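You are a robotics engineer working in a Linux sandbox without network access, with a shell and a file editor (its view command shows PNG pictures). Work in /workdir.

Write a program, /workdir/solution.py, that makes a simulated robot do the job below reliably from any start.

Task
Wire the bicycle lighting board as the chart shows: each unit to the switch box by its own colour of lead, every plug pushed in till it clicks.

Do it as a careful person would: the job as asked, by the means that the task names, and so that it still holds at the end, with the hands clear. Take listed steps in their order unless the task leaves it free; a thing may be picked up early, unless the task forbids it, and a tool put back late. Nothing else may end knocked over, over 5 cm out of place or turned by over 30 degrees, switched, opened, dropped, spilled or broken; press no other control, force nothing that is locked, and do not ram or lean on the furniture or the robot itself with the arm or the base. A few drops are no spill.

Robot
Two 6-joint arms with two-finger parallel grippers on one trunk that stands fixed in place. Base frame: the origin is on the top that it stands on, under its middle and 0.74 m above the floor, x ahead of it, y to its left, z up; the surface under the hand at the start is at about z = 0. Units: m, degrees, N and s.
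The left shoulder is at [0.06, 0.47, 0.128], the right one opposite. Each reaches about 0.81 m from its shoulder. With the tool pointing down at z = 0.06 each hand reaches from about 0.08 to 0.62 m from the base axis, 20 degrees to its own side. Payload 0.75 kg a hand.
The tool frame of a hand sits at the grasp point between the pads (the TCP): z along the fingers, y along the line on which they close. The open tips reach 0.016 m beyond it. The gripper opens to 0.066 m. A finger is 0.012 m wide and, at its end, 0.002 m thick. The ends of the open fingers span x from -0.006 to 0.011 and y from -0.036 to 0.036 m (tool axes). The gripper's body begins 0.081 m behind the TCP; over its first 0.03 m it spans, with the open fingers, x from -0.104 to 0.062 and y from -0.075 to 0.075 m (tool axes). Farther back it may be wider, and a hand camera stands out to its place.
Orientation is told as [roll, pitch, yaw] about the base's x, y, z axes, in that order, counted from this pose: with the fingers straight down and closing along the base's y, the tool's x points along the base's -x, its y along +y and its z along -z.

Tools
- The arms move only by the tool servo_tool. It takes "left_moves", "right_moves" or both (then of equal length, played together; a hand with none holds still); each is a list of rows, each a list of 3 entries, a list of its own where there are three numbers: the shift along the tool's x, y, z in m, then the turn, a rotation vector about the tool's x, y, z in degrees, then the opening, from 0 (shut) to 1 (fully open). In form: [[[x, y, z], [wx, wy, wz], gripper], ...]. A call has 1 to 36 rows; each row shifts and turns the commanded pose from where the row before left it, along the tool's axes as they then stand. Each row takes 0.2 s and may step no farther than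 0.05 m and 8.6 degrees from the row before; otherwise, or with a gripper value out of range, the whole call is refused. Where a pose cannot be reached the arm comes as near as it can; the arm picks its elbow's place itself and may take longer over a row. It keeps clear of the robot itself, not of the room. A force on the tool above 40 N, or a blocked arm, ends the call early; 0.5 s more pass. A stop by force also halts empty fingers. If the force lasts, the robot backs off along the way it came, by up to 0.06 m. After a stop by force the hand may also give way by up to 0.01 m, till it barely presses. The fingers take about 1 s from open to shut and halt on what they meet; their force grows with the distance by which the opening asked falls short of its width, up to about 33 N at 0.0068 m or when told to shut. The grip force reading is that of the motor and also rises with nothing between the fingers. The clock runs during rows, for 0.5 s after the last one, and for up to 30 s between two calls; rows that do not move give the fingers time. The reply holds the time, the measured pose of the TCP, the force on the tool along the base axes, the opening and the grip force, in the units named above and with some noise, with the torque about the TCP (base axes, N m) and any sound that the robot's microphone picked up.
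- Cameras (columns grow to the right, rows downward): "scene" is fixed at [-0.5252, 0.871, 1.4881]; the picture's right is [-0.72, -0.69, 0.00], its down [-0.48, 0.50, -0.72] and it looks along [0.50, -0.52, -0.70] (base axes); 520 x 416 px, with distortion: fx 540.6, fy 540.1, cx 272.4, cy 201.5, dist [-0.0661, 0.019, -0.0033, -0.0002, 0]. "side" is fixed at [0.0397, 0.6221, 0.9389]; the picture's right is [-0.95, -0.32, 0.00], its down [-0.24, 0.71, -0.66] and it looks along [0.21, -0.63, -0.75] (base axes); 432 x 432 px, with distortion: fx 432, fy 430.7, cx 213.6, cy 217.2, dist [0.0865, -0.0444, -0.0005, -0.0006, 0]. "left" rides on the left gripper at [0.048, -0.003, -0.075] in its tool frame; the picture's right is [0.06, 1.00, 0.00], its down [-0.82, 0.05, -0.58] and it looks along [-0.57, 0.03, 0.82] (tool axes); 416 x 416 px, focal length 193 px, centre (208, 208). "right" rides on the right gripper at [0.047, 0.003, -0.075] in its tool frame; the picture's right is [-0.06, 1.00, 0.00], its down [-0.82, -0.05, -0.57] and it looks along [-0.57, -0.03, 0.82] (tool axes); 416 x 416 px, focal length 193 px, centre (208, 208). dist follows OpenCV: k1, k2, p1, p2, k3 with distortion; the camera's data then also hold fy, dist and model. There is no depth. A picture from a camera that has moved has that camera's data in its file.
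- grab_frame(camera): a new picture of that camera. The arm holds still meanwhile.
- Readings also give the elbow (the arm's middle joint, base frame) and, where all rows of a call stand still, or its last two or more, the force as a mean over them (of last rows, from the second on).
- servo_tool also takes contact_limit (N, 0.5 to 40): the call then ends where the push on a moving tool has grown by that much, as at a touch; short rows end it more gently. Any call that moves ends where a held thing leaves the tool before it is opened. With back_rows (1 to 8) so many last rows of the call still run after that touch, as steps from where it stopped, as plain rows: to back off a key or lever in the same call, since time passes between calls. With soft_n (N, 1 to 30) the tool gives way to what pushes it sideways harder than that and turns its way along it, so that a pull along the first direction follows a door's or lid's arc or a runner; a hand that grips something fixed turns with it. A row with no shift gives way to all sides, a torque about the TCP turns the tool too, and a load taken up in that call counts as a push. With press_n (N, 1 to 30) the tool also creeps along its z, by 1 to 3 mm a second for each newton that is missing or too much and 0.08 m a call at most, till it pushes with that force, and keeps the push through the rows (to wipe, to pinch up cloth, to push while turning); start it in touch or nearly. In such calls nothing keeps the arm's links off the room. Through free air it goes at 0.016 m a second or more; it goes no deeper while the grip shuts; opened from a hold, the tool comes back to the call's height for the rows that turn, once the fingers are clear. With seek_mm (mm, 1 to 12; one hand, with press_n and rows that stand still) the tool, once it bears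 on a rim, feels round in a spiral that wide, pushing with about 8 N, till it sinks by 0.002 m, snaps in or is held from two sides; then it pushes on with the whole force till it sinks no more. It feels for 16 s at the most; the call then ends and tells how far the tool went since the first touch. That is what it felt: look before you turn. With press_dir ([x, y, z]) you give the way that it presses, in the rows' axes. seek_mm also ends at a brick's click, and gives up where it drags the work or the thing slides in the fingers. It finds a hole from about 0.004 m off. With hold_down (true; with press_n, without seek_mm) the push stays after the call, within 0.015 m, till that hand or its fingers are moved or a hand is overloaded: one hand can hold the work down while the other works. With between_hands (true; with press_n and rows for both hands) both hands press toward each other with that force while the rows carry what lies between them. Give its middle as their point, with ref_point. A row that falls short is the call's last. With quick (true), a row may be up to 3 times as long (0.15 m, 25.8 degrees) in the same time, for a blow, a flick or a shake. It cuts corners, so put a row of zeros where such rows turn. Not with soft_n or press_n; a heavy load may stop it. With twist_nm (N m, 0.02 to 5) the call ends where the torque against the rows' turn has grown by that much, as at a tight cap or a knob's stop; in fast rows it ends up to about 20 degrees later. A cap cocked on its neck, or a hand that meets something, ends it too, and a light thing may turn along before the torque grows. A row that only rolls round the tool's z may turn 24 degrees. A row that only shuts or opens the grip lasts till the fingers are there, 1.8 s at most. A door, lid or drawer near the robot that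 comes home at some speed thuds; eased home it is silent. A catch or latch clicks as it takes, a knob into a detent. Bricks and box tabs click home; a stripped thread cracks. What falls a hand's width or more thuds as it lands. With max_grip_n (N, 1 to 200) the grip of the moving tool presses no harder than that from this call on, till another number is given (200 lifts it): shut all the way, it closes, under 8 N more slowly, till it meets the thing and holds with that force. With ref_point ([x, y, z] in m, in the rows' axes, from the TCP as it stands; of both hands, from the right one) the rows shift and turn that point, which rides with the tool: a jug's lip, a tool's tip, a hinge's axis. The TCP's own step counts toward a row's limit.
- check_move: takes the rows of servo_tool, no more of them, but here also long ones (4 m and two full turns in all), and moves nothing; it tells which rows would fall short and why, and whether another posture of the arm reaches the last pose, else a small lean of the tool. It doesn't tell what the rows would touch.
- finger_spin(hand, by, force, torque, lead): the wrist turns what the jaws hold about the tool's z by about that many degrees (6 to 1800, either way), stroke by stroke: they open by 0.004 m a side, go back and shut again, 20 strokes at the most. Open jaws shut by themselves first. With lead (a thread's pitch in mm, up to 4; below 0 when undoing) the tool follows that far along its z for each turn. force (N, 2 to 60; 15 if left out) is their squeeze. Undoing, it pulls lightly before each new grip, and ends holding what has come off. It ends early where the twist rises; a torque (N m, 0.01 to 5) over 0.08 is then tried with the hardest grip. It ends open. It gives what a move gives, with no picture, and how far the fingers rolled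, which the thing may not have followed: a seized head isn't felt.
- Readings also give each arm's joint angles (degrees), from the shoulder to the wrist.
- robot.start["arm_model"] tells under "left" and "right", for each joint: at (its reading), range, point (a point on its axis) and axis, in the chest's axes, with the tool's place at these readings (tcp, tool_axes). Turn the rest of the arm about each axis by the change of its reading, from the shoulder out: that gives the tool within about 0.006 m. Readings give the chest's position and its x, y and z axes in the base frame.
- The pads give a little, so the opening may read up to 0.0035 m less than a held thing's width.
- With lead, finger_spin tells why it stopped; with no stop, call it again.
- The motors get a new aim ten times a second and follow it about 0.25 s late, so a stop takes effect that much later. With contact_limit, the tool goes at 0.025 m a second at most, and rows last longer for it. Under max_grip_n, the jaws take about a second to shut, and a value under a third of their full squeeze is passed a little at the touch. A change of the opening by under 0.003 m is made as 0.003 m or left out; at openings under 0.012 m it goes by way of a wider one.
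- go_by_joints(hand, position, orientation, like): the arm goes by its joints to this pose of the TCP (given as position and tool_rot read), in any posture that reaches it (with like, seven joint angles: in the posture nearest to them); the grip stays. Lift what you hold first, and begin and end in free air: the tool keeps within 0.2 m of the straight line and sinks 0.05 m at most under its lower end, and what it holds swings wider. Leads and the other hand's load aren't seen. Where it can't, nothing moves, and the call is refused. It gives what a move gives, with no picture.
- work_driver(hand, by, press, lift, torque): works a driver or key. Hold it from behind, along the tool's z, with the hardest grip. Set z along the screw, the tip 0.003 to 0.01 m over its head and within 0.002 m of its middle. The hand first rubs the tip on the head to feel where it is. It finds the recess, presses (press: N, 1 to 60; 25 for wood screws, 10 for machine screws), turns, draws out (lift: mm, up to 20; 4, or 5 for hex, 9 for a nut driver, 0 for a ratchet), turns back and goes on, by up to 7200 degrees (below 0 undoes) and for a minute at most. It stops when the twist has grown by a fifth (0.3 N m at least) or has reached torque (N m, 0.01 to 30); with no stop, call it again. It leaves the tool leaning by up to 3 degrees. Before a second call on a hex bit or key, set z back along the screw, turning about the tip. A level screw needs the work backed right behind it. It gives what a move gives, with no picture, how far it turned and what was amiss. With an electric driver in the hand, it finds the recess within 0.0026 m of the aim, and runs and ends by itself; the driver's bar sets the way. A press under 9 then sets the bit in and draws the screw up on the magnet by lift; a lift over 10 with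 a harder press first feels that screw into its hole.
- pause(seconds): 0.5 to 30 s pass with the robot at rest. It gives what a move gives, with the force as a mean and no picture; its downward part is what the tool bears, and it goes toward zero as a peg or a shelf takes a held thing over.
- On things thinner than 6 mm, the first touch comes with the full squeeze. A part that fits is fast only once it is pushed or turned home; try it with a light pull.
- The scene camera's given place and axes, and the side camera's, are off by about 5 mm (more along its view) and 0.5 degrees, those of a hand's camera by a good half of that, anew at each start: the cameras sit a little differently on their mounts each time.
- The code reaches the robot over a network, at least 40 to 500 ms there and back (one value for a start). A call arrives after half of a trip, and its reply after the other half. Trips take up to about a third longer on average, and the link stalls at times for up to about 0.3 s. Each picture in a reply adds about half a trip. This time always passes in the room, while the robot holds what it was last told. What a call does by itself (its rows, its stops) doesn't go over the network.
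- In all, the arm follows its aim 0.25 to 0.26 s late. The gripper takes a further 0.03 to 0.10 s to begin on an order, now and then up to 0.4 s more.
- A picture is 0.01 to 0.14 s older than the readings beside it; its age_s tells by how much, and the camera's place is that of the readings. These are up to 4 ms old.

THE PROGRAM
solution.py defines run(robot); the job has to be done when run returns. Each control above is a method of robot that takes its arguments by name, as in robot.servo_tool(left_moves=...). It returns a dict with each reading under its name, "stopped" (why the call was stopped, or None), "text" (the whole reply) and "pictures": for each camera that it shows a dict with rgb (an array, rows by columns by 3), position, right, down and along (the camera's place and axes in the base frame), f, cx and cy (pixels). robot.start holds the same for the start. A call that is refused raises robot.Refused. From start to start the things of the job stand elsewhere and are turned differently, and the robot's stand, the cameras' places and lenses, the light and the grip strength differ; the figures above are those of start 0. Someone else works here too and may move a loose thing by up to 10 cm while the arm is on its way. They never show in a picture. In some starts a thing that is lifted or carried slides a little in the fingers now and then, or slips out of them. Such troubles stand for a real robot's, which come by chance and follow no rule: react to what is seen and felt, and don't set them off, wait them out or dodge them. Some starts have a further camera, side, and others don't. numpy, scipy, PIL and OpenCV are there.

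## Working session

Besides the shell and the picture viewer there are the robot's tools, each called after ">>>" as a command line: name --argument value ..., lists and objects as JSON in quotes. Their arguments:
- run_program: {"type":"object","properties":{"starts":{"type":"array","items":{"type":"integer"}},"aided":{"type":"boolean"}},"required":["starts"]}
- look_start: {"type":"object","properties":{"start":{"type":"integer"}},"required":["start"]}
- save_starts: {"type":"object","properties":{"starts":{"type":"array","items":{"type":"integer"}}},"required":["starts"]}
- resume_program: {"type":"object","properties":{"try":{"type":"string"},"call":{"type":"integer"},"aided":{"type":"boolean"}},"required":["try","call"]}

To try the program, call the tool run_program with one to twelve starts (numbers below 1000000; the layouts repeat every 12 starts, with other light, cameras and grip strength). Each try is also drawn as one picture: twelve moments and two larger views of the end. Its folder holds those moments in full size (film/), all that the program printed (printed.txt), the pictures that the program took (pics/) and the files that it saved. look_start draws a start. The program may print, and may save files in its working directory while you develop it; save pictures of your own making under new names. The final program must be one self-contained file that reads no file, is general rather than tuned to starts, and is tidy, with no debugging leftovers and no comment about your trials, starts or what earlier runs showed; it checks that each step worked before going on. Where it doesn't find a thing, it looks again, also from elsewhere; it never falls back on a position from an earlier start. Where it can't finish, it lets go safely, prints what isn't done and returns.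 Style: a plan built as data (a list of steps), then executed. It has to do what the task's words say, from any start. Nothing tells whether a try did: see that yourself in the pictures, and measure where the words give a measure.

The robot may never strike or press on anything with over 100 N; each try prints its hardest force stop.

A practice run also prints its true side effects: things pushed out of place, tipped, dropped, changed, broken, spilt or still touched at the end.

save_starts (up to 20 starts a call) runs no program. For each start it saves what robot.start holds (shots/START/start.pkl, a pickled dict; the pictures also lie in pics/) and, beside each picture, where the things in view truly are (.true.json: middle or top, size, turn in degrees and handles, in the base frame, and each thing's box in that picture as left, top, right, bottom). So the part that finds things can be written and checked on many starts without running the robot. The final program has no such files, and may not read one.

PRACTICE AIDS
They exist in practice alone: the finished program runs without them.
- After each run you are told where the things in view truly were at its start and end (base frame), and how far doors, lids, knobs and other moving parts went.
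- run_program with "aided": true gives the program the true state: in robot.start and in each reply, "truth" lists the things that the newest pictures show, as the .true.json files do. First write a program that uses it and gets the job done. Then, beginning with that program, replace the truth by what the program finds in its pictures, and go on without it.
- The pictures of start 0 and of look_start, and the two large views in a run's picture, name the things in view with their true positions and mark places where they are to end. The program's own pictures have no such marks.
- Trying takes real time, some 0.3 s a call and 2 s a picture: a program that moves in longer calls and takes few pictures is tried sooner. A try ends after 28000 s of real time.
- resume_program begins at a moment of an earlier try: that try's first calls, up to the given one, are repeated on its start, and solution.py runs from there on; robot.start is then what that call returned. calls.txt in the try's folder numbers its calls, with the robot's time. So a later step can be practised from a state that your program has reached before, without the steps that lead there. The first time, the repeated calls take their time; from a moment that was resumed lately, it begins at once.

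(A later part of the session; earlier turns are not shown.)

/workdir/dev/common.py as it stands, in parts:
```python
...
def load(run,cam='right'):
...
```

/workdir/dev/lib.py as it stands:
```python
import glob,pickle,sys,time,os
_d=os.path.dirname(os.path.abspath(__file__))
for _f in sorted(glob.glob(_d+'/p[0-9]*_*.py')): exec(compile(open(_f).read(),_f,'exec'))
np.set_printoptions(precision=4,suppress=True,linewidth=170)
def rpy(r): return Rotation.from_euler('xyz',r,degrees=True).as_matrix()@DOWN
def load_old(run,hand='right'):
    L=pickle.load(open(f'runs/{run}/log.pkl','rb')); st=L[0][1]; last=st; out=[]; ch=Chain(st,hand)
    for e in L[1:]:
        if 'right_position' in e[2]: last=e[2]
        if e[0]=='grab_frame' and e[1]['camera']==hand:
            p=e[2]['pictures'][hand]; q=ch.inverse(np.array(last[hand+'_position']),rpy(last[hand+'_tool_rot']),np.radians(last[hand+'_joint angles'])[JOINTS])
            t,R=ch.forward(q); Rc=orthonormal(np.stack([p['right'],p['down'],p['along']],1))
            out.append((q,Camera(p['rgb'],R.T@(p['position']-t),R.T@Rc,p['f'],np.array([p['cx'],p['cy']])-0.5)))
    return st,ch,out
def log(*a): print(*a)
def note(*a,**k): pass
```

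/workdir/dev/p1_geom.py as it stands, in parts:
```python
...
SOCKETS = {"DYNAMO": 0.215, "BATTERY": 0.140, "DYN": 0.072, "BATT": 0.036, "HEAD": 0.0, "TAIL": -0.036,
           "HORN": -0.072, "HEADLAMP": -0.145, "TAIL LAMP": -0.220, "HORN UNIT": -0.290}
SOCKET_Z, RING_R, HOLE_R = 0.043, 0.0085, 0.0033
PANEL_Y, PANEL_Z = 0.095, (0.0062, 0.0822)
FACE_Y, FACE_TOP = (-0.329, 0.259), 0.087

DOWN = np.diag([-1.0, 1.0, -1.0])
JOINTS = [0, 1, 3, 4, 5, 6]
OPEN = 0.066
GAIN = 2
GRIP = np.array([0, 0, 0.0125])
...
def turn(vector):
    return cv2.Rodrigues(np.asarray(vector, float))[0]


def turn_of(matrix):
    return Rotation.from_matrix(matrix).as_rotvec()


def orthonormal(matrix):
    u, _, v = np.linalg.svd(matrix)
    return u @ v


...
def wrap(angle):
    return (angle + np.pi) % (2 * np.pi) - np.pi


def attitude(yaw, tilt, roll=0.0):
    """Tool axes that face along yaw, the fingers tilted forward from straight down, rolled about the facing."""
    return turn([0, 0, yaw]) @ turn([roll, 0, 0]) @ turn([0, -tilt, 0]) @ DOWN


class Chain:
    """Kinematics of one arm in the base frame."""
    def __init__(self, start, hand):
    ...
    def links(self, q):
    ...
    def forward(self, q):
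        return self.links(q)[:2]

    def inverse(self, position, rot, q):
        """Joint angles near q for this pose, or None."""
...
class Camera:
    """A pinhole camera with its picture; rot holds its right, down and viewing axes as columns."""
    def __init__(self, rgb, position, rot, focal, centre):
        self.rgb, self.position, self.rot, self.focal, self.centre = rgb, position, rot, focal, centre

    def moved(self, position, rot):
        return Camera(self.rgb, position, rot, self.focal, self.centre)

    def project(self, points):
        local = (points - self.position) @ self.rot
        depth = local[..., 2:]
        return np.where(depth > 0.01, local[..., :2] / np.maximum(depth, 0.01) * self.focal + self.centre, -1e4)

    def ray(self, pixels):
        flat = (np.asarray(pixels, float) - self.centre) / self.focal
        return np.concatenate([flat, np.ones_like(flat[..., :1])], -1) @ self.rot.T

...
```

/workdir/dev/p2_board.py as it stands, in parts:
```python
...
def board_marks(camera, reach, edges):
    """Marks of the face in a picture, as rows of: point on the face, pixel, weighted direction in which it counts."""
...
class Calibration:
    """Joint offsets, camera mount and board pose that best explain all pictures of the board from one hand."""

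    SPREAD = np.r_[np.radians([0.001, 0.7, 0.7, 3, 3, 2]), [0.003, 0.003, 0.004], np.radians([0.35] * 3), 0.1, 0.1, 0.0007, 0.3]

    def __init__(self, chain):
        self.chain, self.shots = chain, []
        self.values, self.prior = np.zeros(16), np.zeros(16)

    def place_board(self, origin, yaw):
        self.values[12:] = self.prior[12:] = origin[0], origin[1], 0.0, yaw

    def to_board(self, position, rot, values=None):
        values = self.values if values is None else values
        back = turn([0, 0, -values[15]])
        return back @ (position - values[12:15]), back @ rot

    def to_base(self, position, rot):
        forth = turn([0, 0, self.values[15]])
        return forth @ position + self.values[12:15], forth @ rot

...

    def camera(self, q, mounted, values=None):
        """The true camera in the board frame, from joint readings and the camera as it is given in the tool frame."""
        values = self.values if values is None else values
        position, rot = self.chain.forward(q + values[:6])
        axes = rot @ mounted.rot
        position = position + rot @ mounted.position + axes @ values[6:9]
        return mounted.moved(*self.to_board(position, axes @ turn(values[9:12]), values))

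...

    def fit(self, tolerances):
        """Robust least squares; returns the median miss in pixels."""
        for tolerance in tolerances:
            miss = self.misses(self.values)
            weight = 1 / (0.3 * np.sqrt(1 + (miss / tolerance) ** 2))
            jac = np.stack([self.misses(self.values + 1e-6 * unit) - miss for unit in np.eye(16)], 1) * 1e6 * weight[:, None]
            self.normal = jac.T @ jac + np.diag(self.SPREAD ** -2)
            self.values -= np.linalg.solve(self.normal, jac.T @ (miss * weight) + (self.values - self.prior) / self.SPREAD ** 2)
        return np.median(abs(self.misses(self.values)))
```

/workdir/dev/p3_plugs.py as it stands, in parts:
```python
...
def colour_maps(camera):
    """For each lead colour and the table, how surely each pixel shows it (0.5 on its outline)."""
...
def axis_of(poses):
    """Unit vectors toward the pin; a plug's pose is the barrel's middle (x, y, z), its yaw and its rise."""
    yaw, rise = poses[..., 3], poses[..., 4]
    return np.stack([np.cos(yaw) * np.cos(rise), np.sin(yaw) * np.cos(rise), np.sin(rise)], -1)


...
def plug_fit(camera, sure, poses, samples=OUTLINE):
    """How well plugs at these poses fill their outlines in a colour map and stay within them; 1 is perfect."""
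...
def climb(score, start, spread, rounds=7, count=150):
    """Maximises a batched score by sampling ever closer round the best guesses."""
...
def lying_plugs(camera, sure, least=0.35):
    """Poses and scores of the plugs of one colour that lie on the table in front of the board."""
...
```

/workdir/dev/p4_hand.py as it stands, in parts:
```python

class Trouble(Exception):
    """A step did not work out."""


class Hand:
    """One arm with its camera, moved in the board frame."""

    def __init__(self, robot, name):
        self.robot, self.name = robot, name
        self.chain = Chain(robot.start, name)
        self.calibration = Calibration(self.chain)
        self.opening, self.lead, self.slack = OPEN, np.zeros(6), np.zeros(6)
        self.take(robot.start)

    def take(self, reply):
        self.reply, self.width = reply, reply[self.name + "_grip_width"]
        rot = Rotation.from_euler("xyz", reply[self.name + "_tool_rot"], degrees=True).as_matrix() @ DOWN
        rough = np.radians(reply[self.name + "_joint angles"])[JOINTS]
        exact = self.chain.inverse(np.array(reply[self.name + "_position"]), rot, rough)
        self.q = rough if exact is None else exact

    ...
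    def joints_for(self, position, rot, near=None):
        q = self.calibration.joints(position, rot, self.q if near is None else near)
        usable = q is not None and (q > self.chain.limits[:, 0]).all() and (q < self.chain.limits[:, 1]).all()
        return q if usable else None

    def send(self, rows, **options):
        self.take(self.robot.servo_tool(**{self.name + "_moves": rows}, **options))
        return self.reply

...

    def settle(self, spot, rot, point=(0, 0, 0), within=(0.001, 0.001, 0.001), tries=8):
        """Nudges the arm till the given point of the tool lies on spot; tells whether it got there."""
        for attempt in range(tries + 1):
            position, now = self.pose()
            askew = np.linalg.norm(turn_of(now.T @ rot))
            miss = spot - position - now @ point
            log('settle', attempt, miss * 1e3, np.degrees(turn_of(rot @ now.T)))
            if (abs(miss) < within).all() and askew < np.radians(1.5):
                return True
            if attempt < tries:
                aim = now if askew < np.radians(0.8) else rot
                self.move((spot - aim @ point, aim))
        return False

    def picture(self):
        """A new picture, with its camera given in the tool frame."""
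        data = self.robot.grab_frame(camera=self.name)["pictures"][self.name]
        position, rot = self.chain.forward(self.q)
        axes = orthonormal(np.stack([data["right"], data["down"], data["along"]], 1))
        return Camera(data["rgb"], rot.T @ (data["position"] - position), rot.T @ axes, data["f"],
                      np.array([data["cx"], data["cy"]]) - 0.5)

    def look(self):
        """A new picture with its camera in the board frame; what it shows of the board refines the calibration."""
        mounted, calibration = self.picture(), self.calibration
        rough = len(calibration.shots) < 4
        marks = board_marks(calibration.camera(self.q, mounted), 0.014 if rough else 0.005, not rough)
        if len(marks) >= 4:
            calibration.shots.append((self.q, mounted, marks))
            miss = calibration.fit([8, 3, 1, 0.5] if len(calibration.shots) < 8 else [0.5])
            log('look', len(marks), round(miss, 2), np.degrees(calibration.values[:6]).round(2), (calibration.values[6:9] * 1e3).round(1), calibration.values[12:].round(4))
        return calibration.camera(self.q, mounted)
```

```bash
cd /workdir && cat dev/t4.py | head -30; cat > dev/t5.py <<'E'
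exec(open('dev/lib.py').read())
for run in ('004_start1','004_start2','004_start7'):
    st,ch,shots=load_old(run)
    cal=Calibration(ch); v=pickle.load(open(f'dev/cal_{run}.pkl','rb'))
    cal.values=v if isinstance(v,np.ndarray) else v.values
    cams=[cal.camera(q,m) for q,m in shots]; maps=[colour_maps(c) for c in cams]
    zs=[]
    for col in ('red','yellow','blue','black','white'):
        seen=[]
        for c,m in zip(cams,maps):
            for p,s in lying_plugs(c,m[col],0.45):
                for g in seen:
                    if np.linalg.norm(g[0][0][:2]-p[:2])<0.01: g.append((p,c,m[col])); break
                else: seen.append([(p,c,m[col])])
        for g in seen:
            if len(g)<5: continue
            p0=np.mean([a[0] for a in g],0)
            p,s=climb(lambda P:np.mean([plug_fit(c,m,P) for _,c,m in g],0),p0,[0.001,0.001,0.002,0.02,0],rounds=10)
            print(run,col,len(g),p,round(s,2)); zs.append(p[2])
    print(np.mean(zs),np.std(zs))
E
python3 dev/t5.py
```

```text
from lib import *
for run in ('004_start1','004_start2','004_start7'):
    st,ch,V=load_old(run); cal=Calibration(ch); cal.values=pickle.load(open(f'dev/cal_{run}.pkl','rb'))
    T=[t for t in st['truth'] if 'plug' in t['name']]
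    E=[];t0=time.time()
    for k,v in enumerate(V[:29]):
        cam=cal.camera(*v); M=colour_maps(cam)
        for c in list(TINTS)[:5]:
            for pose,s in lying_plugs(cam,M[c],0.2):
                p,_=cal.to_base(pose[:3]-0.007*axis_of(pose),np.eye(3))
                t=min((t for t in T if t['name'].startswith(c)),key=lambda t:np.linalg.norm(p-t['centre']))
                if np.linalg.norm(p-t['centre'])>0.02: print('false',run,k,c,pose,s); continue
                E.append(np.r_[p[:2],t['centre'][:2],np.degrees(wrap(pose[3]+cal.values[15]-np.radians(t['yaw']-90))),s,np.linalg.norm(pose[:3]-cam.position),list(TINTS).index(c)])
    E=np.array(E); a=E[:,:2]-[0.06,-0.47]; b=E[:,2:4]-[0.06,-0.47]; th=np.median(np.arctan2(b[:,1],b[:,0])-np.arctan2(a[:,1],a[:,0])); e=(a@turn([0,0,th])[:2,:2].T-b)*1000
    print(run,len(E),time.time()-t0,'waist',np.degrees(th))
    for c in range(5):
        m=E[:,-1]==c; print('  ',list(TINTS)[c],m.sum(),'mean',e[m].mean(0).round(1),'sd',e[m].std(0).round(1),'yaw',(E[m,4]+np.degrees(th)).mean().round(1),E[m,4].std().round(1),'score',np.percentile(E[m,5],[0,20,50,100]).round(2))
004_start1 red 9 [-0.0486 -0.2941  0.0044 -0.1342  0.    ] 0.56
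004_start1 red 12 [-0.0396 -0.2308  0.0043 -0.1379  0.    ] 0.55
004_start1 yellow 14 [-0.0913 -0.1062  0.0047  0.2444  0.    ] 0.57
004_start1 yellow 17 [-0.0763 -0.1684  0.0047  0.2397  0.    ] 0.57
004_start1 black 11 [-0.1265  0.0306  0.0042  0.0653  0.    ] 0.59
004_start1 white 10 [-0.1284 -0.0706  0.006  -0.0491  0.    ] 0.71
0.004715998783898783 0.0005962674975873296
004_start2 red 20 [-0.0637 -0.1282  0.0042  0.1749  0.    ] 0.57
004_start2 red 22 [-0.053  -0.1917  0.0044  0.1712  0.    ] 0.57
004_start2 blue 7 [-0.0932  0.1524  0.0038  0.1451  0.    ] 0.61
004_start2 blue 6 [-0.1026  0.2157  0.0039  0.1445  0.    ] 0.61
004_start2 black 9 [-0.115   0.0436  0.004   0.1853  0.    ] 0.6
004_start2 white 21 [-0.0738 -0.0785  0.0052  0.1245  0.    ] 0.66
004_start2 white 18 [-0.0819 -0.015   0.0053  0.1271  0.    ] 0.68
0.004423479898332964 0.0005731909486075812
004_start7 red 10 [-0.0811 -0.2487  0.0037 -0.3134  0.    ] 0.55
004_start7 red 10 [-0.1009 -0.3094  0.0037 -0.3182  0.    ] 0.57
004_start7 yellow 16 [-0.1446 -0.0383  0.003  -0.4428  0.    ] 0.56
004_start7 yellow 11 [-0.1714 -0.0963  0.0028 -0.4212  0.    ] 0.56
004_start7 blue 9 [-0.0793  0.225   0.0034 -0.5194  0.    ] 0.54
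004_start7 blue 10 [-0.1109  0.17    0.0027 -0.5227  0.    ] 0.57
004_start7 black 13 [-0.1205  0.091   0.0022 -0.5798  0.    ] 0.62
004_start7 black 14 [-0.1554  0.0373  0.0021 -0.5748  0.    ] 0.58
004_start7 white 8 [-0.0394 -0.0034  0.0048 -0.0038  0.    ] 0.66
004_start7 white 6 [-0.0392 -0.0673  0.005  -0.0053  0.    ] 0.67
0.003339204749323725 0.0009339457428456869
```

```bash
cd /workdir && sed -i 's/SOCKET_Z, RING_R, HOLE_R = 0.043/SOCKET_Z, RING_R, HOLE_R = 0.045/; s/PANEL_Y, PANEL_Z = 0.095, (0.0062, 0.0822)/PANEL_Y, PANEL_Z = 0.095, (0.0082, 0.0842)/; s/(-0.329, 0.259), 0.087/(-0.329, 0.259), 0.089/' dev/p1_geom.py && cat > dev/t6.py <<'E'
exec(open('dev/lib.py').read())
from scipy.optimize import least_squares
import os
def gather(run):
    st,ch,shots=load_old(run)
    cal=Calibration(ch); cal.values=pickle.load(open(f'dev/cal_{run}.pkl','rb')).copy(); cal.values[14]-=0.002
    cams=[cal.camera(q,m) for q,m in shots]; maps=[colour_maps(c) for c in cams]
    marks=[board_marks(c,0.005,True) for c in cams]
    groups=[]
    for col in ('red','yellow','blue','black','white'):
        seen=[]
        for k,(c,m) in enumerate(zip(cams,maps)):
            for p,s in lying_plugs(c,m[col],0.45):
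                p2,s=climb(lambda P:plug_fit(c,m[col],P),p,[0.001,0.001,0.0,0.02,0])
                px=c.project(p2[:3])
                for g in seen:
                    if np.linalg.norm(g[0][0][:2]-p[:2])<0.012: g.append((p,k,px)); break
                else: seen.append([(p,k,px)])
        groups+=[(col,g) for g in seen if len(g)>=5]
    return st,[(q,m.moved(m.position,m.rot).__dict__) for q,m in shots],marks,groups,cal.values
for run in ('004_start1','004_start2','004_start7'):
    f=f'dev/g_{run}.pkl'
    if not os.path.exists(f): pickle.dump(gather(run),open(f,'wb'))
    st,shots,marks,groups,v0=pickle.load(open(f,'rb')); ch=Chain(st,'right')
    shots=[(q,Camera(**m)) for q,m in shots]
    def cams(v):
        out=[]
        for q,m in shots:
            p,R,ax,pt=ch.links(q)
            lever=np.array([np.cross(p-pt[1],[0,0,-1])@ax[1]-0.4,np.cross(p-pt[2],[0,0,-1])@ax[2]-0.3,np.cross(p-pt[4],[0,0,-1])@ax[4],np.cross(p-pt[3],[0,0,-1])@ax[3]])
            dq=v[:6].copy(); dq[[1,2,4,3]]+=v[18:22]*lever
            p,R=ch.forward(q+dq); axes=R@m.rot; p=p+R@m.position+axes@v[6:9]; axes=axes@turn(v[9:12])
            back=(turn([0,0,v[15]])@turn([v[16],v[17],0])).T
            out.append(m.moved(back@(p-v[12:15]),back@axes))
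        return out
    def tri(C,g):
        A=np.zeros((3,3));b=np.zeros(3)
        for p,k,px in g:
            d=C[k].ray(px); d/=np.linalg.norm(d); M=(np.eye(3)-np.outer(d,d))/np.linalg.norm(C[k].position-p[:3])**2; A+=M;b+=M@C[k].position
        return np.linalg.solve(A,b)
    print(run)
    for name,zs,tilt,flex in (('base',0.0007,1e-6,1e-6),('zfree',0.02,1e-6,1e-6),('tilt',0.02,0.05,1e-6),('flex',0.02,1e-6,0.1),('flex z',0.0005,1e-6,0.1),('all',0.02,0.05,0.1)):
        S=np.r_[Calibration.SPREAD[:14],zs,0.3,tilt,tilt,[flex]*4]; prior=np.zeros(22); prior[12:14]=v0[12:14]
        def res(v):
            C=cams(v)
            return np.r_[np.concatenate([((c.project(mk[:,:3])-mk[:,3:5])*mk[:,5:]).sum(1) for c,mk in zip(C,marks)])/0.3,(v-prior)/S]
        r=least_squares(res,np.r_[v0,np.zeros(6)],x_scale=np.minimum(S,0.01),loss='soft_l1',f_scale=2,max_nfev=15); v=r.x; C=cams(v)
        Pz=np.array([tri(C,g) for c,g in groups])
        print(' ',name,'cost %.1f'%r.cost,'dq',np.degrees(v[1:6]).round(2),'t',(v[6:9]*1e3).round(1),'r',np.degrees(v[9:12]).round(2),'z %.1f'%(v[14]*1e3),'tilt',np.degrees(v[16:18]).round(2),'flex',np.degrees(v[18:]).round(1),'\n        plug z',(Pz[:,2]*1e3).round(1))
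    print('        x',(Pz[:,0]*1e3).round(0))
E
python3 dev/t6.py
```

```text
004_start1
  base cost 49.7 dq [ 0.47  0.34 -0.77 -2.8   0.1 ] t [3.1 2.6 1.2] r [ 0.21 -0.1  -0.1 ] z -3.6 tilt [0. 0.] flex [ 0.  0. -0. -0.] 
        plug z [6.3 6.3 6.6 6.6 6.3 8.4]
  zfree cost 41.1 dq [ 0.49  0.39 -0.77 -2.85  0.12] t [3.1 1.8 1.6] r [ 0.23 -0.11 -0.1 ] z -4.9 tilt [0. 0.] flex [0. 0. 0. 0.] 
        plug z [6.4 6.5 6.7 6.7 6.3 8.5]
  tilt cost 35.2 dq [ 0.3   0.41 -0.79 -2.81  0.12] t [3.  1.7 1.5] r [ 0.19 -0.09 -0.07] z -3.5 tilt [0.13 0.38] flex [-0.  0. -0.  0.] 
        plug z [6.  6.2 5.8 6.  5.2 7.2]
  flex cost 39.4 dq [ 0.49  0.4  -0.76 -2.87  0.1 ] t [3. 1. 2.] r [ 0.14 -0.13 -0.11] z -5.7 tilt [0. 0.] flex [-0.   0.3  0.2  0.6] 
        plug z [6.4 6.4 6.6 6.7 6.2 8.3]
  flex z cost 51.4 dq [ 0.36  0.36 -0.74 -2.8   0.07] t [3.  3.3 0.9] r [ 0.24 -0.12 -0.12] z -2.1 tilt [0. 0.] flex [ 0.2  0.2 -0.5 -0.6] 
        plug z [6.1 6.1 6.5 6.4 6.3 8.2]
  all cost 34.8 dq [ 0.36  0.39 -0.79 -2.81  0.12] t [3.  1.3 1.7] r [ 0.15 -0.08 -0.06] z -4.2 tilt [0.12 0.39] flex [-0.1  0.1  0.   0.4] 
        plug z [6.  6.2 5.8 6.1 5.1 7.2]
        x [ -48.  -39.  -91.  -76. -126. -128.]
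004_start2
  base cost 53.4 dq [ 0.58 -0.28 -3.17  0.73 -0.01] t [-0.9  2.3 -7.7] r [ 0.04 -0.1  -0.06] z -1.1 tilt [0. 0.] flex [ 0. -0.  0. -0.] 
        plug z [6.2 6.3 5.9 5.7 6.  7.3 7.5]
  zfree cost 51.9 dq [ 0.59 -0.27 -3.17  0.71  0.  ] t [-0.9  2.  -7.5] r [ 0.05 -0.11 -0.07] z -1.6 tilt [0. 0.] flex [0. 0. 0. 0.] 
        plug z [6.2 6.4 5.9 5.7 6.  7.4 7.5]
  tilt cost 41.0 dq [ 0.15 -0.25 -3.18  0.84 -0.02] t [-1.2  1.6 -7.8] r [-0.11 -0.06 -0.02] z 1.9 tilt [ 0.3  -0.17] flex [-0. -0.  0. -0.] 
        plug z [5.9 6.1 5.8 5.6 5.6 7.  7.1]
  flex cost 51.3 dq [ 0.56 -0.24 -3.15  0.67 -0.01] t [-0.9  1.7 -7.2] r [ 0.01 -0.14 -0.09] z -1.9 tilt [0. 0.] flex [0.  0.  0.5 0.2] 
        plug z [6.2 6.3 5.9 5.7 5.9 7.3 7.5]
  flex z cost 53.1 dq [ 0.5  -0.24 -3.15  0.69 -0.02] t [-0.9  2.6 -7.6] r [ 0.07 -0.14 -0.09] z -0.5 tilt [0. 0.] flex [ 0.2 -0.1  0.3 -0.4] 
        plug z [6.2 6.3 6.  5.7 6.  7.4 7.5]
  all cost 39.6 dq [ 0.08 -0.24 -3.19  0.85  0.01] t [-1.2  2.3 -8.1] r [-0.05 -0.04 -0.02] z 3.2 tilt [ 0.34 -0.17] flex [ 0.  -0.4 -0.1 -0.7] 
        plug z [5.9 6.1 5.8 5.6 5.5 7.  7.1]
        x [ -64.  -53.  -93. -102. -115.  -74.  -82.]
004_start7
  base cost 45.6 dq [-0.56  0.4   0.77  1.04 -0.62] t [-3.3  0.5 -2.8] r [-0.25 -0.12 -0.06] z 1.0 tilt [-0. -0.] flex [-0. -0.  0. -0.] 
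        plug z [5.4 5.1 4.7 4.3 4.6 4.3 3.9 3.7 6.8 6.9]
  zfree cost 43.5 dq [-0.59  0.35  0.78  1.09 -0.64] t [-3.2  1.3 -3.2] r [-0.27 -0.12 -0.06] z 2.4 tilt [-0. -0.] flex [ 0. -0.  0. -0.] 
        plug z [5.1 4.9 4.6 4.2 4.6 4.3 3.8 3.6 6.8 6.9]
  tilt cost 40.8 dq [-0.57  0.34  0.78  1.1  -0.66] t [-3.1  1.3 -3.2] r [-0.28 -0.12 -0.06] z 2.4 tilt [-0.02 -0.63] flex [ 0. -0.  0. -0.] 
        plug z [6.  6.  6.2 6.1 5.5 5.5 5.2 5.3 7.2 7.3]
  flex cost 41.4 dq [-0.61  0.41  0.77  1.05 -0.6 ] t [-3.3  1.7 -3.2] r [-0.2  -0.12 -0.07] z 2.5 tilt [-0. -0.] flex [ 0.1 -0.5  0.7 -0.2] 
        plug z [5.3 5.1 4.7 4.5 4.6 4.3 3.9 3.7 6.9 7. ]
  flex z cost 43.1 dq [-0.54  0.43  0.77  0.99 -0.58] t [-3.2  0.4 -2.5] r [-0.25 -0.13 -0.07] z 0.4 tilt [-0. -0.] flex [-0.  -0.4  1.1  0.3] 
        plug z [5.5 5.3 4.7 4.6 4.6 4.3 3.9 3.6 6.9 7. ]
  all cost 39.2 dq [-0.61  0.4   0.79  1.04 -0.62] t [-3.1  1.6 -3. ] r [-0.23 -0.14 -0.09] z 2.4 tilt [-0.02 -0.58] flex [ 0.1 -0.4  0.7 -0.2] 
        plug z [6.  6.  6.2 6.1 5.4 5.4 5.1 5.3 7.2 7.3]
        x [ -81. -101. -145. -172.  -79. -111. -121. -156.  -40.  -39.]
```

```bash
cd /workdir && python3 - <<'E'
s=open('dev/p2_board.py').read()
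s=s.replace("""np.radians([0.35] * 3), 0.1, 0.1, 0.0007, 0.3]""","""np.radians([0.3] * 3),
                   0.1, 0.1, 0.004, np.radians([0.4, 0.4, 20])]""")
s=s.replace("np.zeros(16), np.zeros(16)","np.zeros(18), np.zeros(18)")
s=s.replace("origin[0], origin[1], 0.0, yaw","origin[0], origin[1], 0, 0, 0, yaw")
s=s.replace("back = turn([0, 0, -values[15]])","back = turn(values[15:]).T").replace("forth = turn([0, 0, self.values[15]])","forth = turn(self.values[15:])").replace("np.eye(16)","np.eye(18)")
open('dev/p2_board.py','w').write(s)
E
cat > dev/t7.py <<'E'
exec(open('dev/lib.py').read())
for run in ('009_start1','010_start1'):
    st,C,N=pickle.load(open(f'runs/{run}/log.pkl','rb'))
    for n,kind,k in N:
        if kind=='gripped':
            colour=k['colour']; pos,now=k['pose']; level=now@attitude(0,np.radians(15)).T
            pl=k['plug']; c=level.T@(pl[:3]-pos); ax=level.T@axis_of(pl)
            prior=np.array([c[0],0,c[2],0,np.arcsin(ax[2])]); print(run,colour,'prior',c*1e3,np.degrees([np.arctan2(ax[1],ax[0]),prior[4]]))
        if kind in('gripped','held'):
            cam=Camera(**k['cam']); pos,now=k['pose']; level=now@attitude(0,np.radians(15)).T
            sure=colour_maps(cam)[colour]; local=cam.moved(level.T@(cam.position-pos),level.T@cam.rot)
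            out=[]
            for sp in ([0.002,0.0015,0,0.02,0],[0.002,0.0015,0,0.02,0.05],[0.002,0.0015,0.002,0.02,0.05]):
                p,s=climb(lambda P:plug_fit(local,sure,P),prior,sp,rounds=9)
                d=p-prior; out.append(f"{(d[:3]*1e3).round(1)} {np.degrees(d[3:]).round(1)} {s:.2f}")
            print('  ',n,kind,' | '.join(out))
E
python3 dev/t7.py
```

```text
009_start1 yellow prior [ 5.6811 -0.4754 -9.5152] [ 0.0242 -0.2154]
   27 gripped [-2.2 -0.9  0. ] [0.3 0. ] 0.42 | [-0.9 -0.8  0. ] [-0.4 -6.5] 0.45 | [-0.4 -0.9 -0.6] [-0.2 -5.7] 0.45
   29 held [-0.6 -1.1  0. ] [0.1 0. ] 0.42 | [-0.1 -1.1  0. ] [-0.1 -3.7] 0.43 | [ 0.6 -1.1 -0.8] [ 0.  -2.5] 0.43
   31 held [-0.7 -0.2  0. ] [0.2 0. ] 0.43 | [-0.1 -0.2  0. ] [-0.  -3.6] 0.44 | [ 0.4 -0.2 -0.5] [ 0.2 -3. ] 0.44
009_start1 yellow prior [  4.9102  -0.5275 -11.7836] [ 0.3196 -0.3441]
   63 gripped [-0.9  0.6 -0. ] [0. 0.] 0.43 | [-0.1  0.5 -0. ] [-0.4 -5.5] 0.45 | [ 0.9  0.5 -1.2] [-0.2 -3.7] 0.45
   65 held [ 0.8  0.6 -0. ] [0.2 0. ] 0.43 | [ 1.3  0.6 -0. ] [-0.1 -4. ] 0.45 | [ 1.8  0.5 -0.6] [-0.  -3.1] 0.45
   67 held [ 0.2 -0.3 -0. ] [0.2 0. ] 0.36 | [ 1.2 -0.3 -0. ] [-0.1 -5.9] 0.40 | [ 1.2 -0.3 -0.1] [-0.1 -5.8] 0.40
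009_start1 black prior [  7.2401   0.4876 -10.0131] [0.043  0.0708]
   100 gripped [-1.7 -0.5  0. ] [0.1 0. ] 0.31 | [-2.2 -0.4  0. ] [-0.1  2.6] 0.30 | [-1.7 -0.5 -0.5] [-0.   3.6] 0.30
   102 held [-0.9 -0.6  0. ] [-0.  0.] 0.35 | [ 0.9 -0.6  0. ] [-0.5 -8.4] 0.42 | [ 1.7 -0.7 -0.9] [-0.2 -6.9] 0.43
   104 held [ 0.8 -2.   0. ] [-4.5  0. ] 0.20 | [ 0.6 -1.2  0. ] [-2.3 -4.9] 0.22 | [ 0.9 -1.2 -0.4] [-2.3 -4. ] 0.22
009_start1 red prior [  7.5529  -0.5095 -10.7132] [0.056  0.2175]
   135 gripped [-1.8 -0.   0. ] [0.8 0. ] 0.40 | [-1. -0.  0.] [ 0.4 -4.7] 0.42 | [ 0.  -0.1 -1.2] [ 0.4 -3.3] 0.42
   137 held [-1.9 -0.1  0. ] [0.7 0. ] 0.37 | [-0.7 -0.2  0. ] [-0.2 -7.4] 0.41 | [-0.1 -0.2 -0.6] [-0.1 -6.9] 0.41
   139 held [-0.5  0.2  0. ] [0.3 0. ] 0.43 | [0.1 0.3 0. ] [-0. -4.] 0.45 | [ 1.3  0.1 -1.3] [ 0.2 -2.2] 0.45
010_start1 yellow prior [ 6.4039 -0.336  -9.702 ] [ 0.1005 -0.0583]
   27 gripped [-2.3 -1.2  0. ] [0.7 0. ] 0.41 | [-0.7 -1.2  0. ] [ 0.2 -7.3] 0.44 | [ 0.1 -1.3 -0.9] [ 0.3 -6.2] 0.44
   29 held [-0.9 -1.1  0. ] [0.3 0. ] 0.40 | [-0.2 -1.1  0. ] [-0.1 -4.2] 0.42 | [ 0.7 -1.2 -1. ] [ 0.2 -2.9] 0.42
   31 held [ 0.  -0.7  0. ] [ 0.3 -0. ] 0.45 | [ 0.3 -0.7  0. ] [ 0.2 -2.8] 0.46 | [ 0.1 -0.7  0.2] [ 0.2 -3. ] 0.46
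010_start1 yellow prior [ 6.624   0.7609 -9.4522] [-0.0471 -0.0238]
   68 gripped [-1.1  0.1  0. ] [-0.6 -0. ] 0.43 | [-0.2  0.   0. ] [-1.1 -5.7] 0.46 | [ 0.4  0.  -0.6] [-0.9 -5. ] 0.46
   70 held [ 0.8 -0.3  0. ] [-0.9 -0. ] 0.45 | [ 1.3 -0.3  0. ] [-1.2 -3.9] 0.46 | [ 1.6 -0.3 -0.4] [-1.2 -3.2] 0.46
   72 held [ 0.7 -0.7  0. ] [-0.8 -0. ] 0.38 | [ 1.1 -0.7  0. ] [-1.4 -4.2] 0.39 | [ 1.6 -0.7 -0.5] [-1.3 -3.9] 0.39
010_start1 black prior [  7.9305   0.602  -10.0226] [0.2966 0.231 ]
   94 gripped [-1.8 -0.8 -0. ] [-0.3  0. ] 0.31 | [-1.9 -0.9 -0. ] [-0.2  0.2] 0.31 | [-1.2 -1.  -1. ] [0.1 3.3] 0.31
   96 held [-1.8 -1.  -0. ] [-0.1  0. ] 0.35 | [-0.3 -1.  -0. ] [-0.2 -7.1] 0.42 | [ 1.1 -1.2 -1.4] [-0.1 -6. ] 0.44
   98 held [ 0.5 -1.3 -0. ] [-2.9  0. ] 0.20 | [ 0.8 -1.2 -0. ] [-3.3 -3.6] 0.21 | [ 0.9 -0.5 -0.5] [-1.3 -4.4] 0.19
010_start1 red prior [  7.2529  -0.3008 -10.6219] [-0.1877 -0.1121]
   134 gripped [-1.1 -0.4  0. ] [0.3 0. ] 0.40 | [-0.1 -0.4  0. ] [-0.3 -6.5] 0.43 | [ 0.8 -0.5 -1. ] [-0.1 -4.7] 0.43
   136 held [-1.5 -0.5  0. ] [0.2 0. ] 0.37 | [-0.1 -0.4  0. ] [-0.7 -7.2] 0.41 | [ 0.7 -0.5 -0.9] [-0.7 -6.1] 0.41
   138 held [-0.  -0.8  0. ] [0. 0.] 0.42 | [ 0.7 -0.7  0. ] [-0.5 -4.2] 0.44 | [ 0.9 -0.7 -0.2] [-0.4 -3.9] 0.44
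```

```bash
cd /workdir && cat > dev/t8.py <<'E'
exec(open('dev/lib.py').read())
st,C,N=pickle.load(open(f'runs/010_start1/log.pkl','rb'))
last=st; 
def m(r,p):
    R=rpy(r['right_tool_rot']); t=np.array(r['right_position']); A=orthonormal(np.stack([p['right'],p['down'],p['along']],1))
    return R.T@(p['position']-t),R.T@A
t0,R0=m(st,st['pictures']['right']); print(t0)
for i,(n,k,r) in enumerate(C):
    if n=='grab_frame':
        t,R=m(last,r['pictures']['right']); print(i+1,((t-t0)*1e3).round(1),np.degrees(turn_of(R@R0.T)).round(2),r['pictures']['right']['age_s'],len(C[i-1][1].get('right_moves',[])))
    else: last=r
E
python3 dev/t8.py | head -32
```

```text
[ 0.0459  0.0024 -0.0755]
2 [-0.4  0.2  1.2] [ 0.11 -0.42  0.03] 0.046 8
3 [-0.6  0.4  1.3] [ 0.14 -0.52 -0.04] 0.026 0
5 [ 0.3 -0.2  0.9] [-0.01 -0.06 -0.07] 0.046 3
7 [-0.1  0.1  0.6] [-0.23 -0.01  0.18] 0.026 6
9 [-0.2  0.5  1.6] [ 0.25 -0.07  0.03] 0.03 6
11 [-0.   1.3  0.5] [0.01 0.01 0.12] 0.022 6
13 [ 0.6 -0.4  0.9] [ 0.1  -0.05 -0.13] 0.031 8
15 [0.1 0.4 0.2] [-0.06 -0.01  0.08] 0.046 5
17 [ 0.4  0.1 -0.1] [ 0.   -0.07 -0.06] 0.041 8
19 [-0.3  0.7 -0.2] [-0.   -0.06  0.04] 0.051 6
21 [ 0.  -0.5  1.1] [ 0.11 -0.13 -0.08] 0.038 3
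27 [-0.  -0.3  0.6] [ 0.   -0.07 -0.01] 0.034 1
29 [-0.1  0.1  0.1] [ 0.07 -0.    0.09] 0.02 4
31 [-0.5  0.3  0.1] [-0.02 -0.02 -0.  ] 0.042 8
53 [0.1 0.1 0.6] [ 0.09 -0.04  0.02] 0.024 3
58 [0.1 0.2 0.3] [ 0.02 -0.04  0.02] 0.027 2
60 [-0.2  0.1  0.1] [-0.08  0.08  0.07] 0.047 6
62 [0.2 1.4 0.2] [ 0.06 -0.07 -0.03] 0.025 8
68 [0.4 1.2 0.3] [0.02 0.01 0.03] 0.039 1
70 [-0.3  0.9 -0.3] [ 0.01 -0.02  0.04] 0.021 4
72 [-0.6  0.4  0.6] [-0.01 -0.06  0.02] 0.022 9
79 [0.1 0.4 0.1] [ 0.05 -0.08  0.04] 0.035 3
84 [ 0.1 -0.2  0.4] [ 0.01 -0.07  0.07] 0.051 1
86 [-0.1  0.8  0.1] [ 0.   -0.02  0.01] 0.022 9
88 [ 0.3 -0.3  1.1] [ 0.15 -0.05 -0.42] 0.05 3
94 [0.3 0.1 0.2] [ 0.08 -0.08  0.04] 0.046 1
96 [ 0.2 -0.3 -0.1] [-0.05  0.05 -0.12] 0.042 4
98 [-0.5  0.7  0.4] [-0.23  0.04  0.05] 0.025 6
119 [0.  0.1 0.3] [ 0.1  -0.04  0.05] 0.021 3
124 [-0.2  0.   0.4] [ 0.14 -0.01  0.03] 0.039 2
126 [ 0.3 -0.1  0.1] [-0.03  0.   -0.04] 0.048 11
```

```bash
cd /workdir && cat > dev/t9.py <<'E'
import json,glob,numpy as np,cv2
COL={'red':(0,0,255),'blue':(255,80,0),'black':(0,0,0),'white':(255,255,255),'yellow':(0,220,255)}
ims=[]
for s in range(12):
    seen={}
    for f in glob.glob(f'shots/{s}/pics/*.true.json'):
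        for t in json.load(open(f))['things']: seen[(t['name'],str(t.get('centre')))]=t
    im=np.full((210,420,3),170,np.uint8)
    def px(p): return (int((0.16-p[1])*600),int((0.46-p[0])*600))
    for t in seen.values():
        c=t['name'].split()[0]
        if 'plug' in t['name']:
            a=np.radians(t['yaw']-90); d=np.array([np.cos(a),np.sin(a)]); m=np.array(t['centre'][:2])+0.007*d
            cv2.line(im,px(m-0.013*d),px(m+0.013*d),COL[c],6); cv2.line(im,px(m-0.023*d),px(m+0.023*d),COL[c],2)
        elif 'lead' in t['name']:
            cv2.polylines(im,[np.array([px(p) for p in t['corners']])],True,COL[c],1)
    cv2.putText(im,str(s),(3,14),0,0.5,(0,90,0),2); ims.append(cv2.copyMakeBorder(im,1,1,1,1,0))
cv2.imwrite('dev/a.png',np.vstack([np.hstack(ims[i:i+3]) for i in range(0,12,3)]))
E
python3 dev/t9.py
```

```text
(no output)
```

View /workdir/dev/a.png

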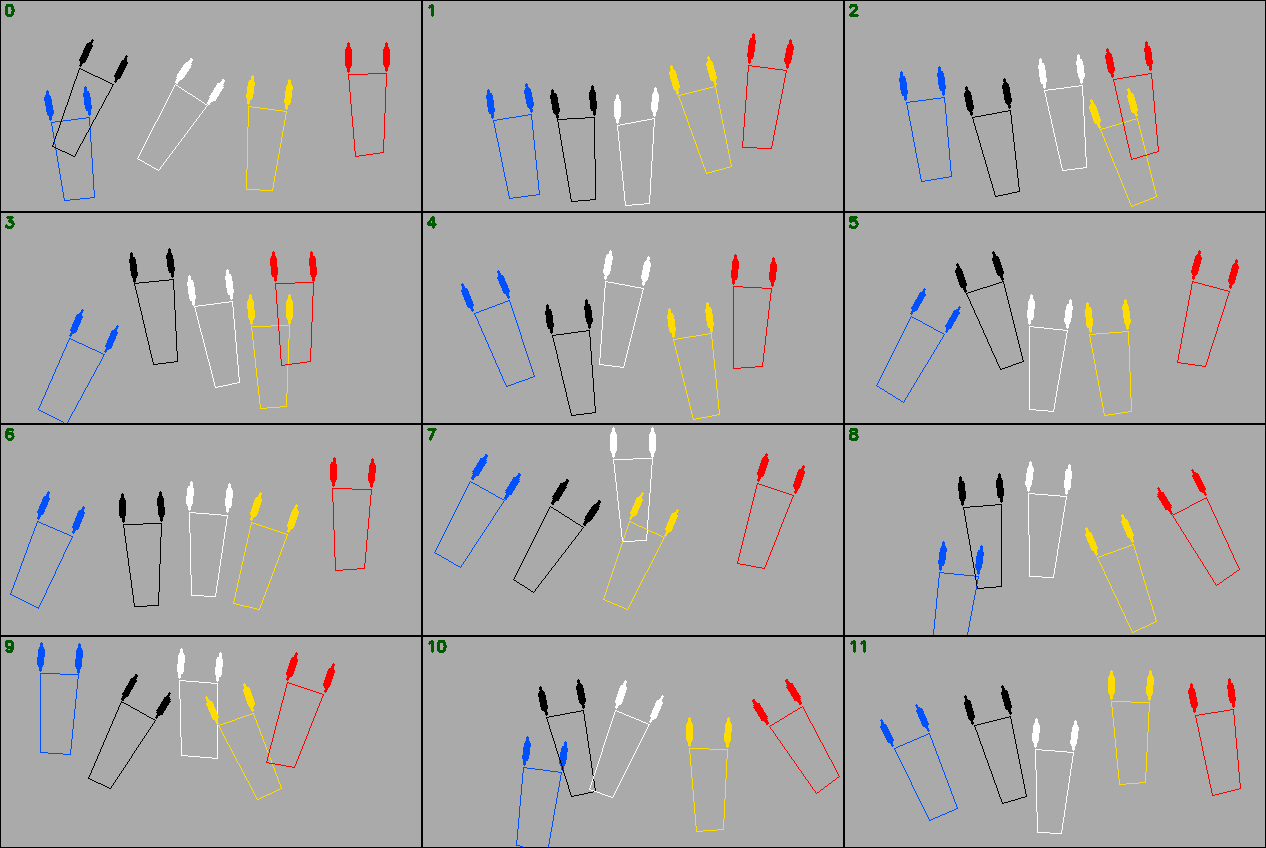

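```bash
cd /workdir && cat > dev/t10.py <<'E'
exec(open('dev/lib.py').read())
st,ch,shots=load_old('004_start2'); v=pickle.load(open('dev/cal_004_start2.pkl','rb'))
cal=Calibration(ch); cal.values=np.r_[v[:14],v[14]-0.002,0,0,v[15]]
B=[((0,0.08),(-0.329,0.259),(0,0.089)),((0.0,0.06),(-0.32,-0.195),(0.089,0.15)),((0.0,0.07),(-0.18,-0.11),(0.089,0.165)),((0.0,0.07),(-0.09,0.09),(0.089,0.11)),((0.0,0.07),(0.11,0.17),(0.089,0.13)),((0.015,0.05),(0.195,0.235),(0.089,0.175))]
ims=[]
cams=[cal.camera(*s) for s in shots]
for k in (1,4,7,10,13,19):
    c=cams[k]; im=cv2.resize(np.ascontiguousarray(c.rgb[...,::-1]),None,fx=1.2,fy=1.2)
    for b in B:
        P=np.array([[x,y,z] for x in b[0] for y in b[1] for z in b[2]]); px=(c.project(P)+0.5)*1.2
        for i in range(8):
            for j in (1,2,4):
                if not i&j and px[i,0]>-1e3 and px[i|j,0]>-1e3: cv2.line(im,tuple(px[i].astype(int).tolist()),tuple(px[i|j].astype(int).tolist()),(0,255,0),1)
    cv2.putText(im,str(c.position.round(2)),(3,14),0,0.5,(0,255,255),1); ims.append(im[60:420])
cv2.imwrite('dev/a.png',np.vstack([np.hstack(ims[:3]),np.hstack(ims[3:])]))
E
python3 dev/t10.py
```

```text
(no output)
```

View /workdir/dev/a.png

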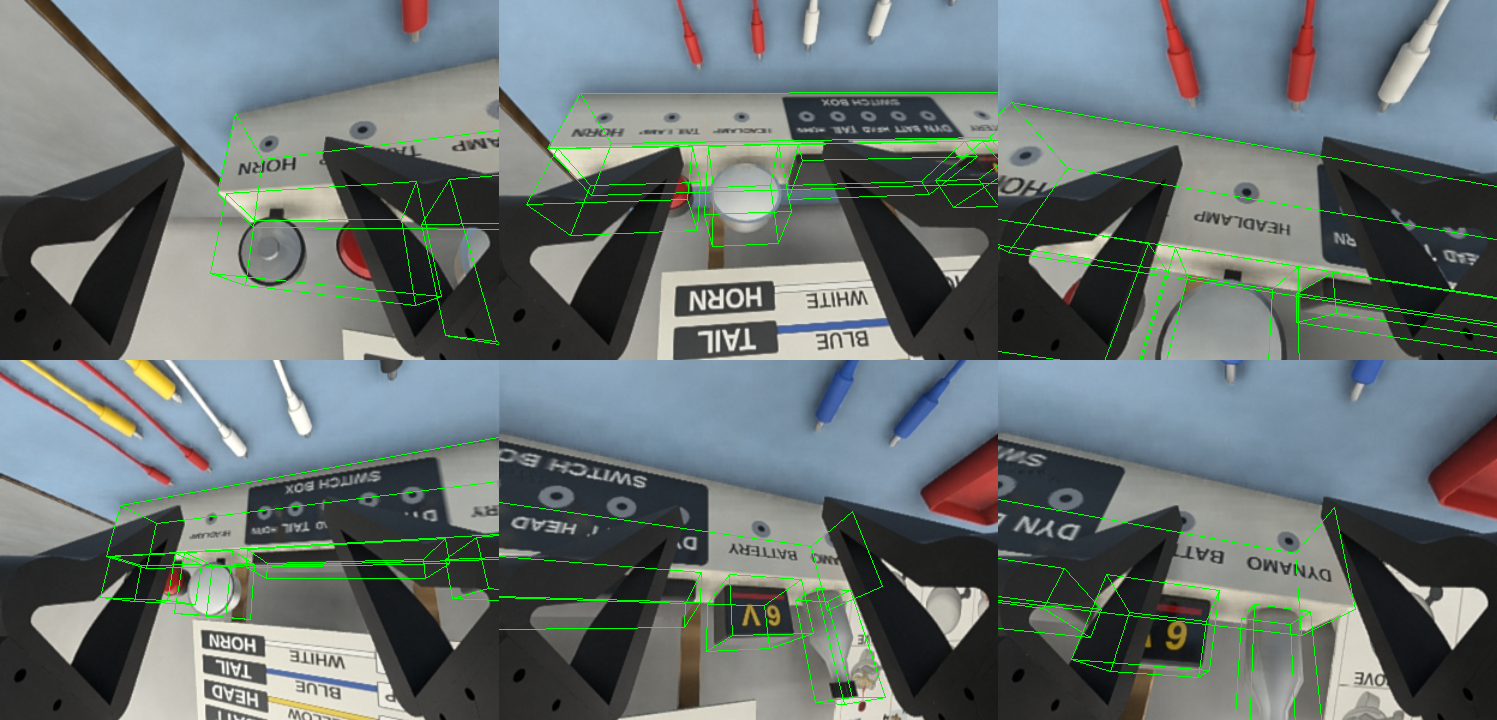

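```bash
cd /workdir && python3 - <<'E'
s=open('dev/p2_board.py').read()
s=s.replace('''    def __init__(self, chain):
        self.chain, self.shots = chain, []
''','''    def __init__(self, chain, mounted):
        self.chain, self.mounted, self.shots = chain, mounted, []
''')
a=s.index("    def camera(self, q, mounted"); b=s.index("    def fit(")
s=s[:a]+'''    def camera(self, q, rgb=None, values=None):
        """The true camera in the board frame at these joint readings."""
        values, mounted = self.values if values is None else values, self.mounted
        position, rot = self.chain.forward(q + values[:6])
        axes = rot @ mounted.rot
        position = position + rot @ mounted.position + axes @ values[6:9]
        return Camera(rgb, *self.to_board(position, axes @ turn(values[9:12]), values), mounted.focal, mounted.centre)

    def misses(self, values):
        return np.concatenate([((self.camera(q, None, values).project(marks[:, :3]) - marks[:, 3:5]) * marks[:, 5:]).sum(1)
                               for q, marks in self.shots])

'''+s[b:]
open('dev/p2_board.py','w').write(s)

s=open('dev/p1_geom.py').read()
s=s.replace('''    def moved(self, position, rot):
        return Camera(self.rgb, position, rot, self.focal, self.centre)
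''','''    @classmethod
    def of(cls, data):
        axes = orthonormal(np.stack([data["right"], data["down"], data["along"]], 1))
        return cls(data["rgb"], np.array(data["position"]), axes, data["f"], np.array([data["cx"], data["cy"]]) - 0.5)

    def within(self, origin, axes):
        """The same camera told in another frame."""
        return Camera(self.rgb, axes.T @ (self.position - origin), axes.T @ self.rot, self.focal, self.centre)
''')
s=s.replace('''
DOWN = np''','''# Boxes (low corner, high corner) round the board, its units and the chart behind it.
OBSTACLES = np.array([[[0, -0.329, 0], [0.08, 0.259, 0.089]], [[0, -0.32, 0], [0.06, -0.195, 0.15]],
                      [[0, -0.18, 0], [0.07, -0.11, 0.165]], [[0, -0.09, 0], [0.07, 0.09, 0.11]],
                      [[0, 0.11, 0], [0.07, 0.17, 0.13]], [[0.015, 0.195, 0], [0.05, 0.235, 0.175]],
                      [[0.13, -0.4, 0], [0.3, 0.4, 0.5]]])

DOWN = np''')
open('dev/p1_geom.py','w').write(s)

s=open('dev/p4_hand.py').read()
s=s.replace('''        self.calibration = Calibration(self.chain)
''','').replace('''        self.take(robot.start)
''','''        self.take(robot.start)
        self.calibration = Calibration(self.chain, Camera.of(robot.start["pictures"][name]).within(*self.chain.forward(self.q)))
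''')
a=s.index("    def settle(")
s=s[:a]+'''    def picture(self):
        """A new picture with its camera in the board frame; the camera's place is also the freshest reading of the arm."""
        camera, mounted = Camera.of(self.robot.grab_frame(camera=self.name)["pictures"][self.name]), self.calibration.mounted
        rot = camera.rot @ mounted.rot.T
        q = self.chain.inverse(camera.position - rot @ mounted.position, rot, self.q)
        if q is not None:
            self.q, self.lead = q, self.lead + self.q - q
        return self.calibration.camera(self.q, camera.rgb)

    def learn(self, camera):
        """Refines the calibration by what a picture shows of the board; returns the picture with its camera refined."""
        calibration = self.calibration
        rough = len(calibration.shots) < 4
        marks = board_marks(camera, 0.014 if rough else 0.005, not rough)
        if len(marks) >= 4:
            calibration.shots.append((self.q, marks))
            miss = calibration.fit([8, 3, 1, 0.5] if len(calibration.shots) < 8 else [0.5])
            log('look', len(marks), round(miss, 2), np.degrees(calibration.values[1:6]).round(2), (calibration.values[6:9] * 1e3).round(1), calibration.values[12:15].round(4), np.degrees(calibration.values[15:]).round(2))
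        return calibration.camera(self.q, camera.rgb)

    def look(self):
        return self.learn(self.picture())
'''
s=s.replace('''

class Trouble(Exception):
    """A step did not work out."""
''','''

class Trouble(Exception):
    """A step did not work out."""


def hull(opening):
    """Points on the outside of the gripper, in the tool frame."""
    tips = [(x, side * (opening / 2 + 0.003), 0.016) for x in (-0.006, 0.006) for side in (-1, 1)]
    body = [(x, y, z) for x in (-0.035, 0.015, 0.062) for y in np.linspace(-0.075, 0.075, 5) for z in (-0.072, -0.11)]
    block = [(x, y, -0.103) for x in (-0.104, -0.07) for y in np.linspace(-0.06, 0.06, 5)]
    return np.array(tips + body + block)


def clearance(position, rot, opening):
    """The gripper's least distance from the board and what stands on and behind it."""
    points = (position + hull(opening) @ rot.T)[:, None]
    return np.linalg.norm(np.maximum(np.maximum(OBSTACLES[:, 0] - points, points - OBSTACLES[:, 1]), 0), axis=-1).min()
''')
s=s.replace('''    def send(self''','''    def reaches(self, position, rot):
        """Whether the arm takes this pose with ease."""
        near = np.radians([0, 15, 90, 0, 60, 0])
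        ahead = self.calibration.to_base(position, rot)[0] - self.chain.points[0]
        near[0] = np.arctan2(ahead[1], ahead[0])
        near[5] = wrap(near[0] - np.arctan2(-rot[0, 1], rot[1, 1]))
        q = self.joints_for(position, rot, near)
        return q is not None and np.radians(ELBOW[0]) < q[2] < np.radians(ELBOW[1])

    def send(self''')
open('dev/p4_hand.py','w').write(s)
E
sed -i 's/^GAIN = 2/GAIN = 2\nELBOW = (42, 165)/' dev/p1_geom.py
cat > dev/t11.py <<'E'
exec(open('dev/lib.py').read())
class R: start=pickle.load(open('shots/2/start.pkl','rb'))
h=Hand(R,'right'); h.calibration.place_board([0.456,-0.15],0)
print('elbow by y (tilt15 roll0)',[ (y,None if (q:=h.joints_for(np.array([-0.015,y,0.057]),attitude(0,np.radians(15)),np.radians([40,20,90,0,60,40]))) is None else np.degrees(q).round()) for y in (-0.29,0,0.072,0.14,0.215)])
for bx in (0.417,0.456):
  h.calibration.place_board([bx,-0.15],0)
  for n,y in SOCKETS.items():
    print(bx,n,[(t,[r for r in (0,10,20,30,-10) if h.reaches(np.array([-0.015,y,0.057]),attitude(0,*np.radians([t,r])))][:1],round(1e3*clearance(np.array([-0.018,y,0.057]),attitude(0,np.radians(t)),0.02))) for t in (8,15,22,30)])
E
python3 dev/t11.py
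```

```text
elbow by y (tilt15 roll0) [(-0.29, array([  5.,   5., 120.,  -2.,  40.,   7.])), (0, array([ 44.,  26.,  88., -13.,  56.,  50.])), (0.072, array([ 50.,  36.,  71., -13.,  64.,  55.])), (0.14, array([ 54.,  50.,  46., -12.,  76.,  56.])), (0.215, None)]
0.417 DYNAMO [(8, [20], 0), (15, [20], 0), (22, [10], 6), (30, [10], 5)]
0.417 BATTERY [(8, [0], 0), (15, [0], 0), (22, [0], 6), (30, [0], 5)]
0.417 DYN [(8, [0], 3), (15, [0], 6), (22, [0], 6), (30, [0], 5)]
0.417 BATT [(8, [0], 3), (15, [0], 6), (22, [0], 6), (30, [0], 5)]
0.417 HEAD [(8, [0], 10), (15, [0], 8), (22, [0], 6), (30, [0], 5)]
0.417 TAIL [(8, [0], 0), (15, [0], 3), (22, [0], 6), (30, [0], 5)]
0.417 HORN [(8, [0], 0), (15, [0], 3), (22, [0], 6), (30, [0], 5)]
0.417 HEADLAMP [(8, [0], 0), (15, [0], 3), (22, [0], 6), (30, [0], 5)]
0.417 TAIL LAMP [(8, [0], 0), (15, [0], 3), (22, [0], 6), (30, [0], 5)]
0.417 HORN UNIT [(8, [0], 0), (15, [0], 3), (22, [0], 6), (30, [0], 5)]
0.456 DYNAMO [(8, [30], 0), (15, [20], 0), (22, [20], 6), (30, [20], 5)]
0.456 BATTERY [(8, [10], 0), (15, [0], 0), (22, [0], 6), (30, [0], 5)]
0.456 DYN [(8, [0], 3), (15, [0], 6), (22, [0], 6), (30, [0], 5)]
0.456 BATT [(8, [0], 3), (15, [0], 6), (22, [0], 6), (30, [0], 5)]
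0.456 HEAD [(8, [0], 10), (15, [0], 8), (22, [0], 6), (30, [0], 5)]
0.456 TAIL [(8, [0], 0), (15, [0], 3), (22, [0], 6), (30, [0], 5)]
0.456 HORN [(8, [0], 0), (15, [0], 3), (22, [0], 6), (30, [0], 5)]
0.456 HEADLAMP [(8, [0], 0), (15, [0], 3), (22, [0], 6), (30, [0], 5)]
0.456 TAIL LAMP [(8, [0], 0), (15, [0], 3), (22, [0], 6), (30, [0], 5)]
0.456 HORN UNIT [(8, [0], 0), (15, [0], 3), (22, [0], 6), (30, [0], 5)]
```

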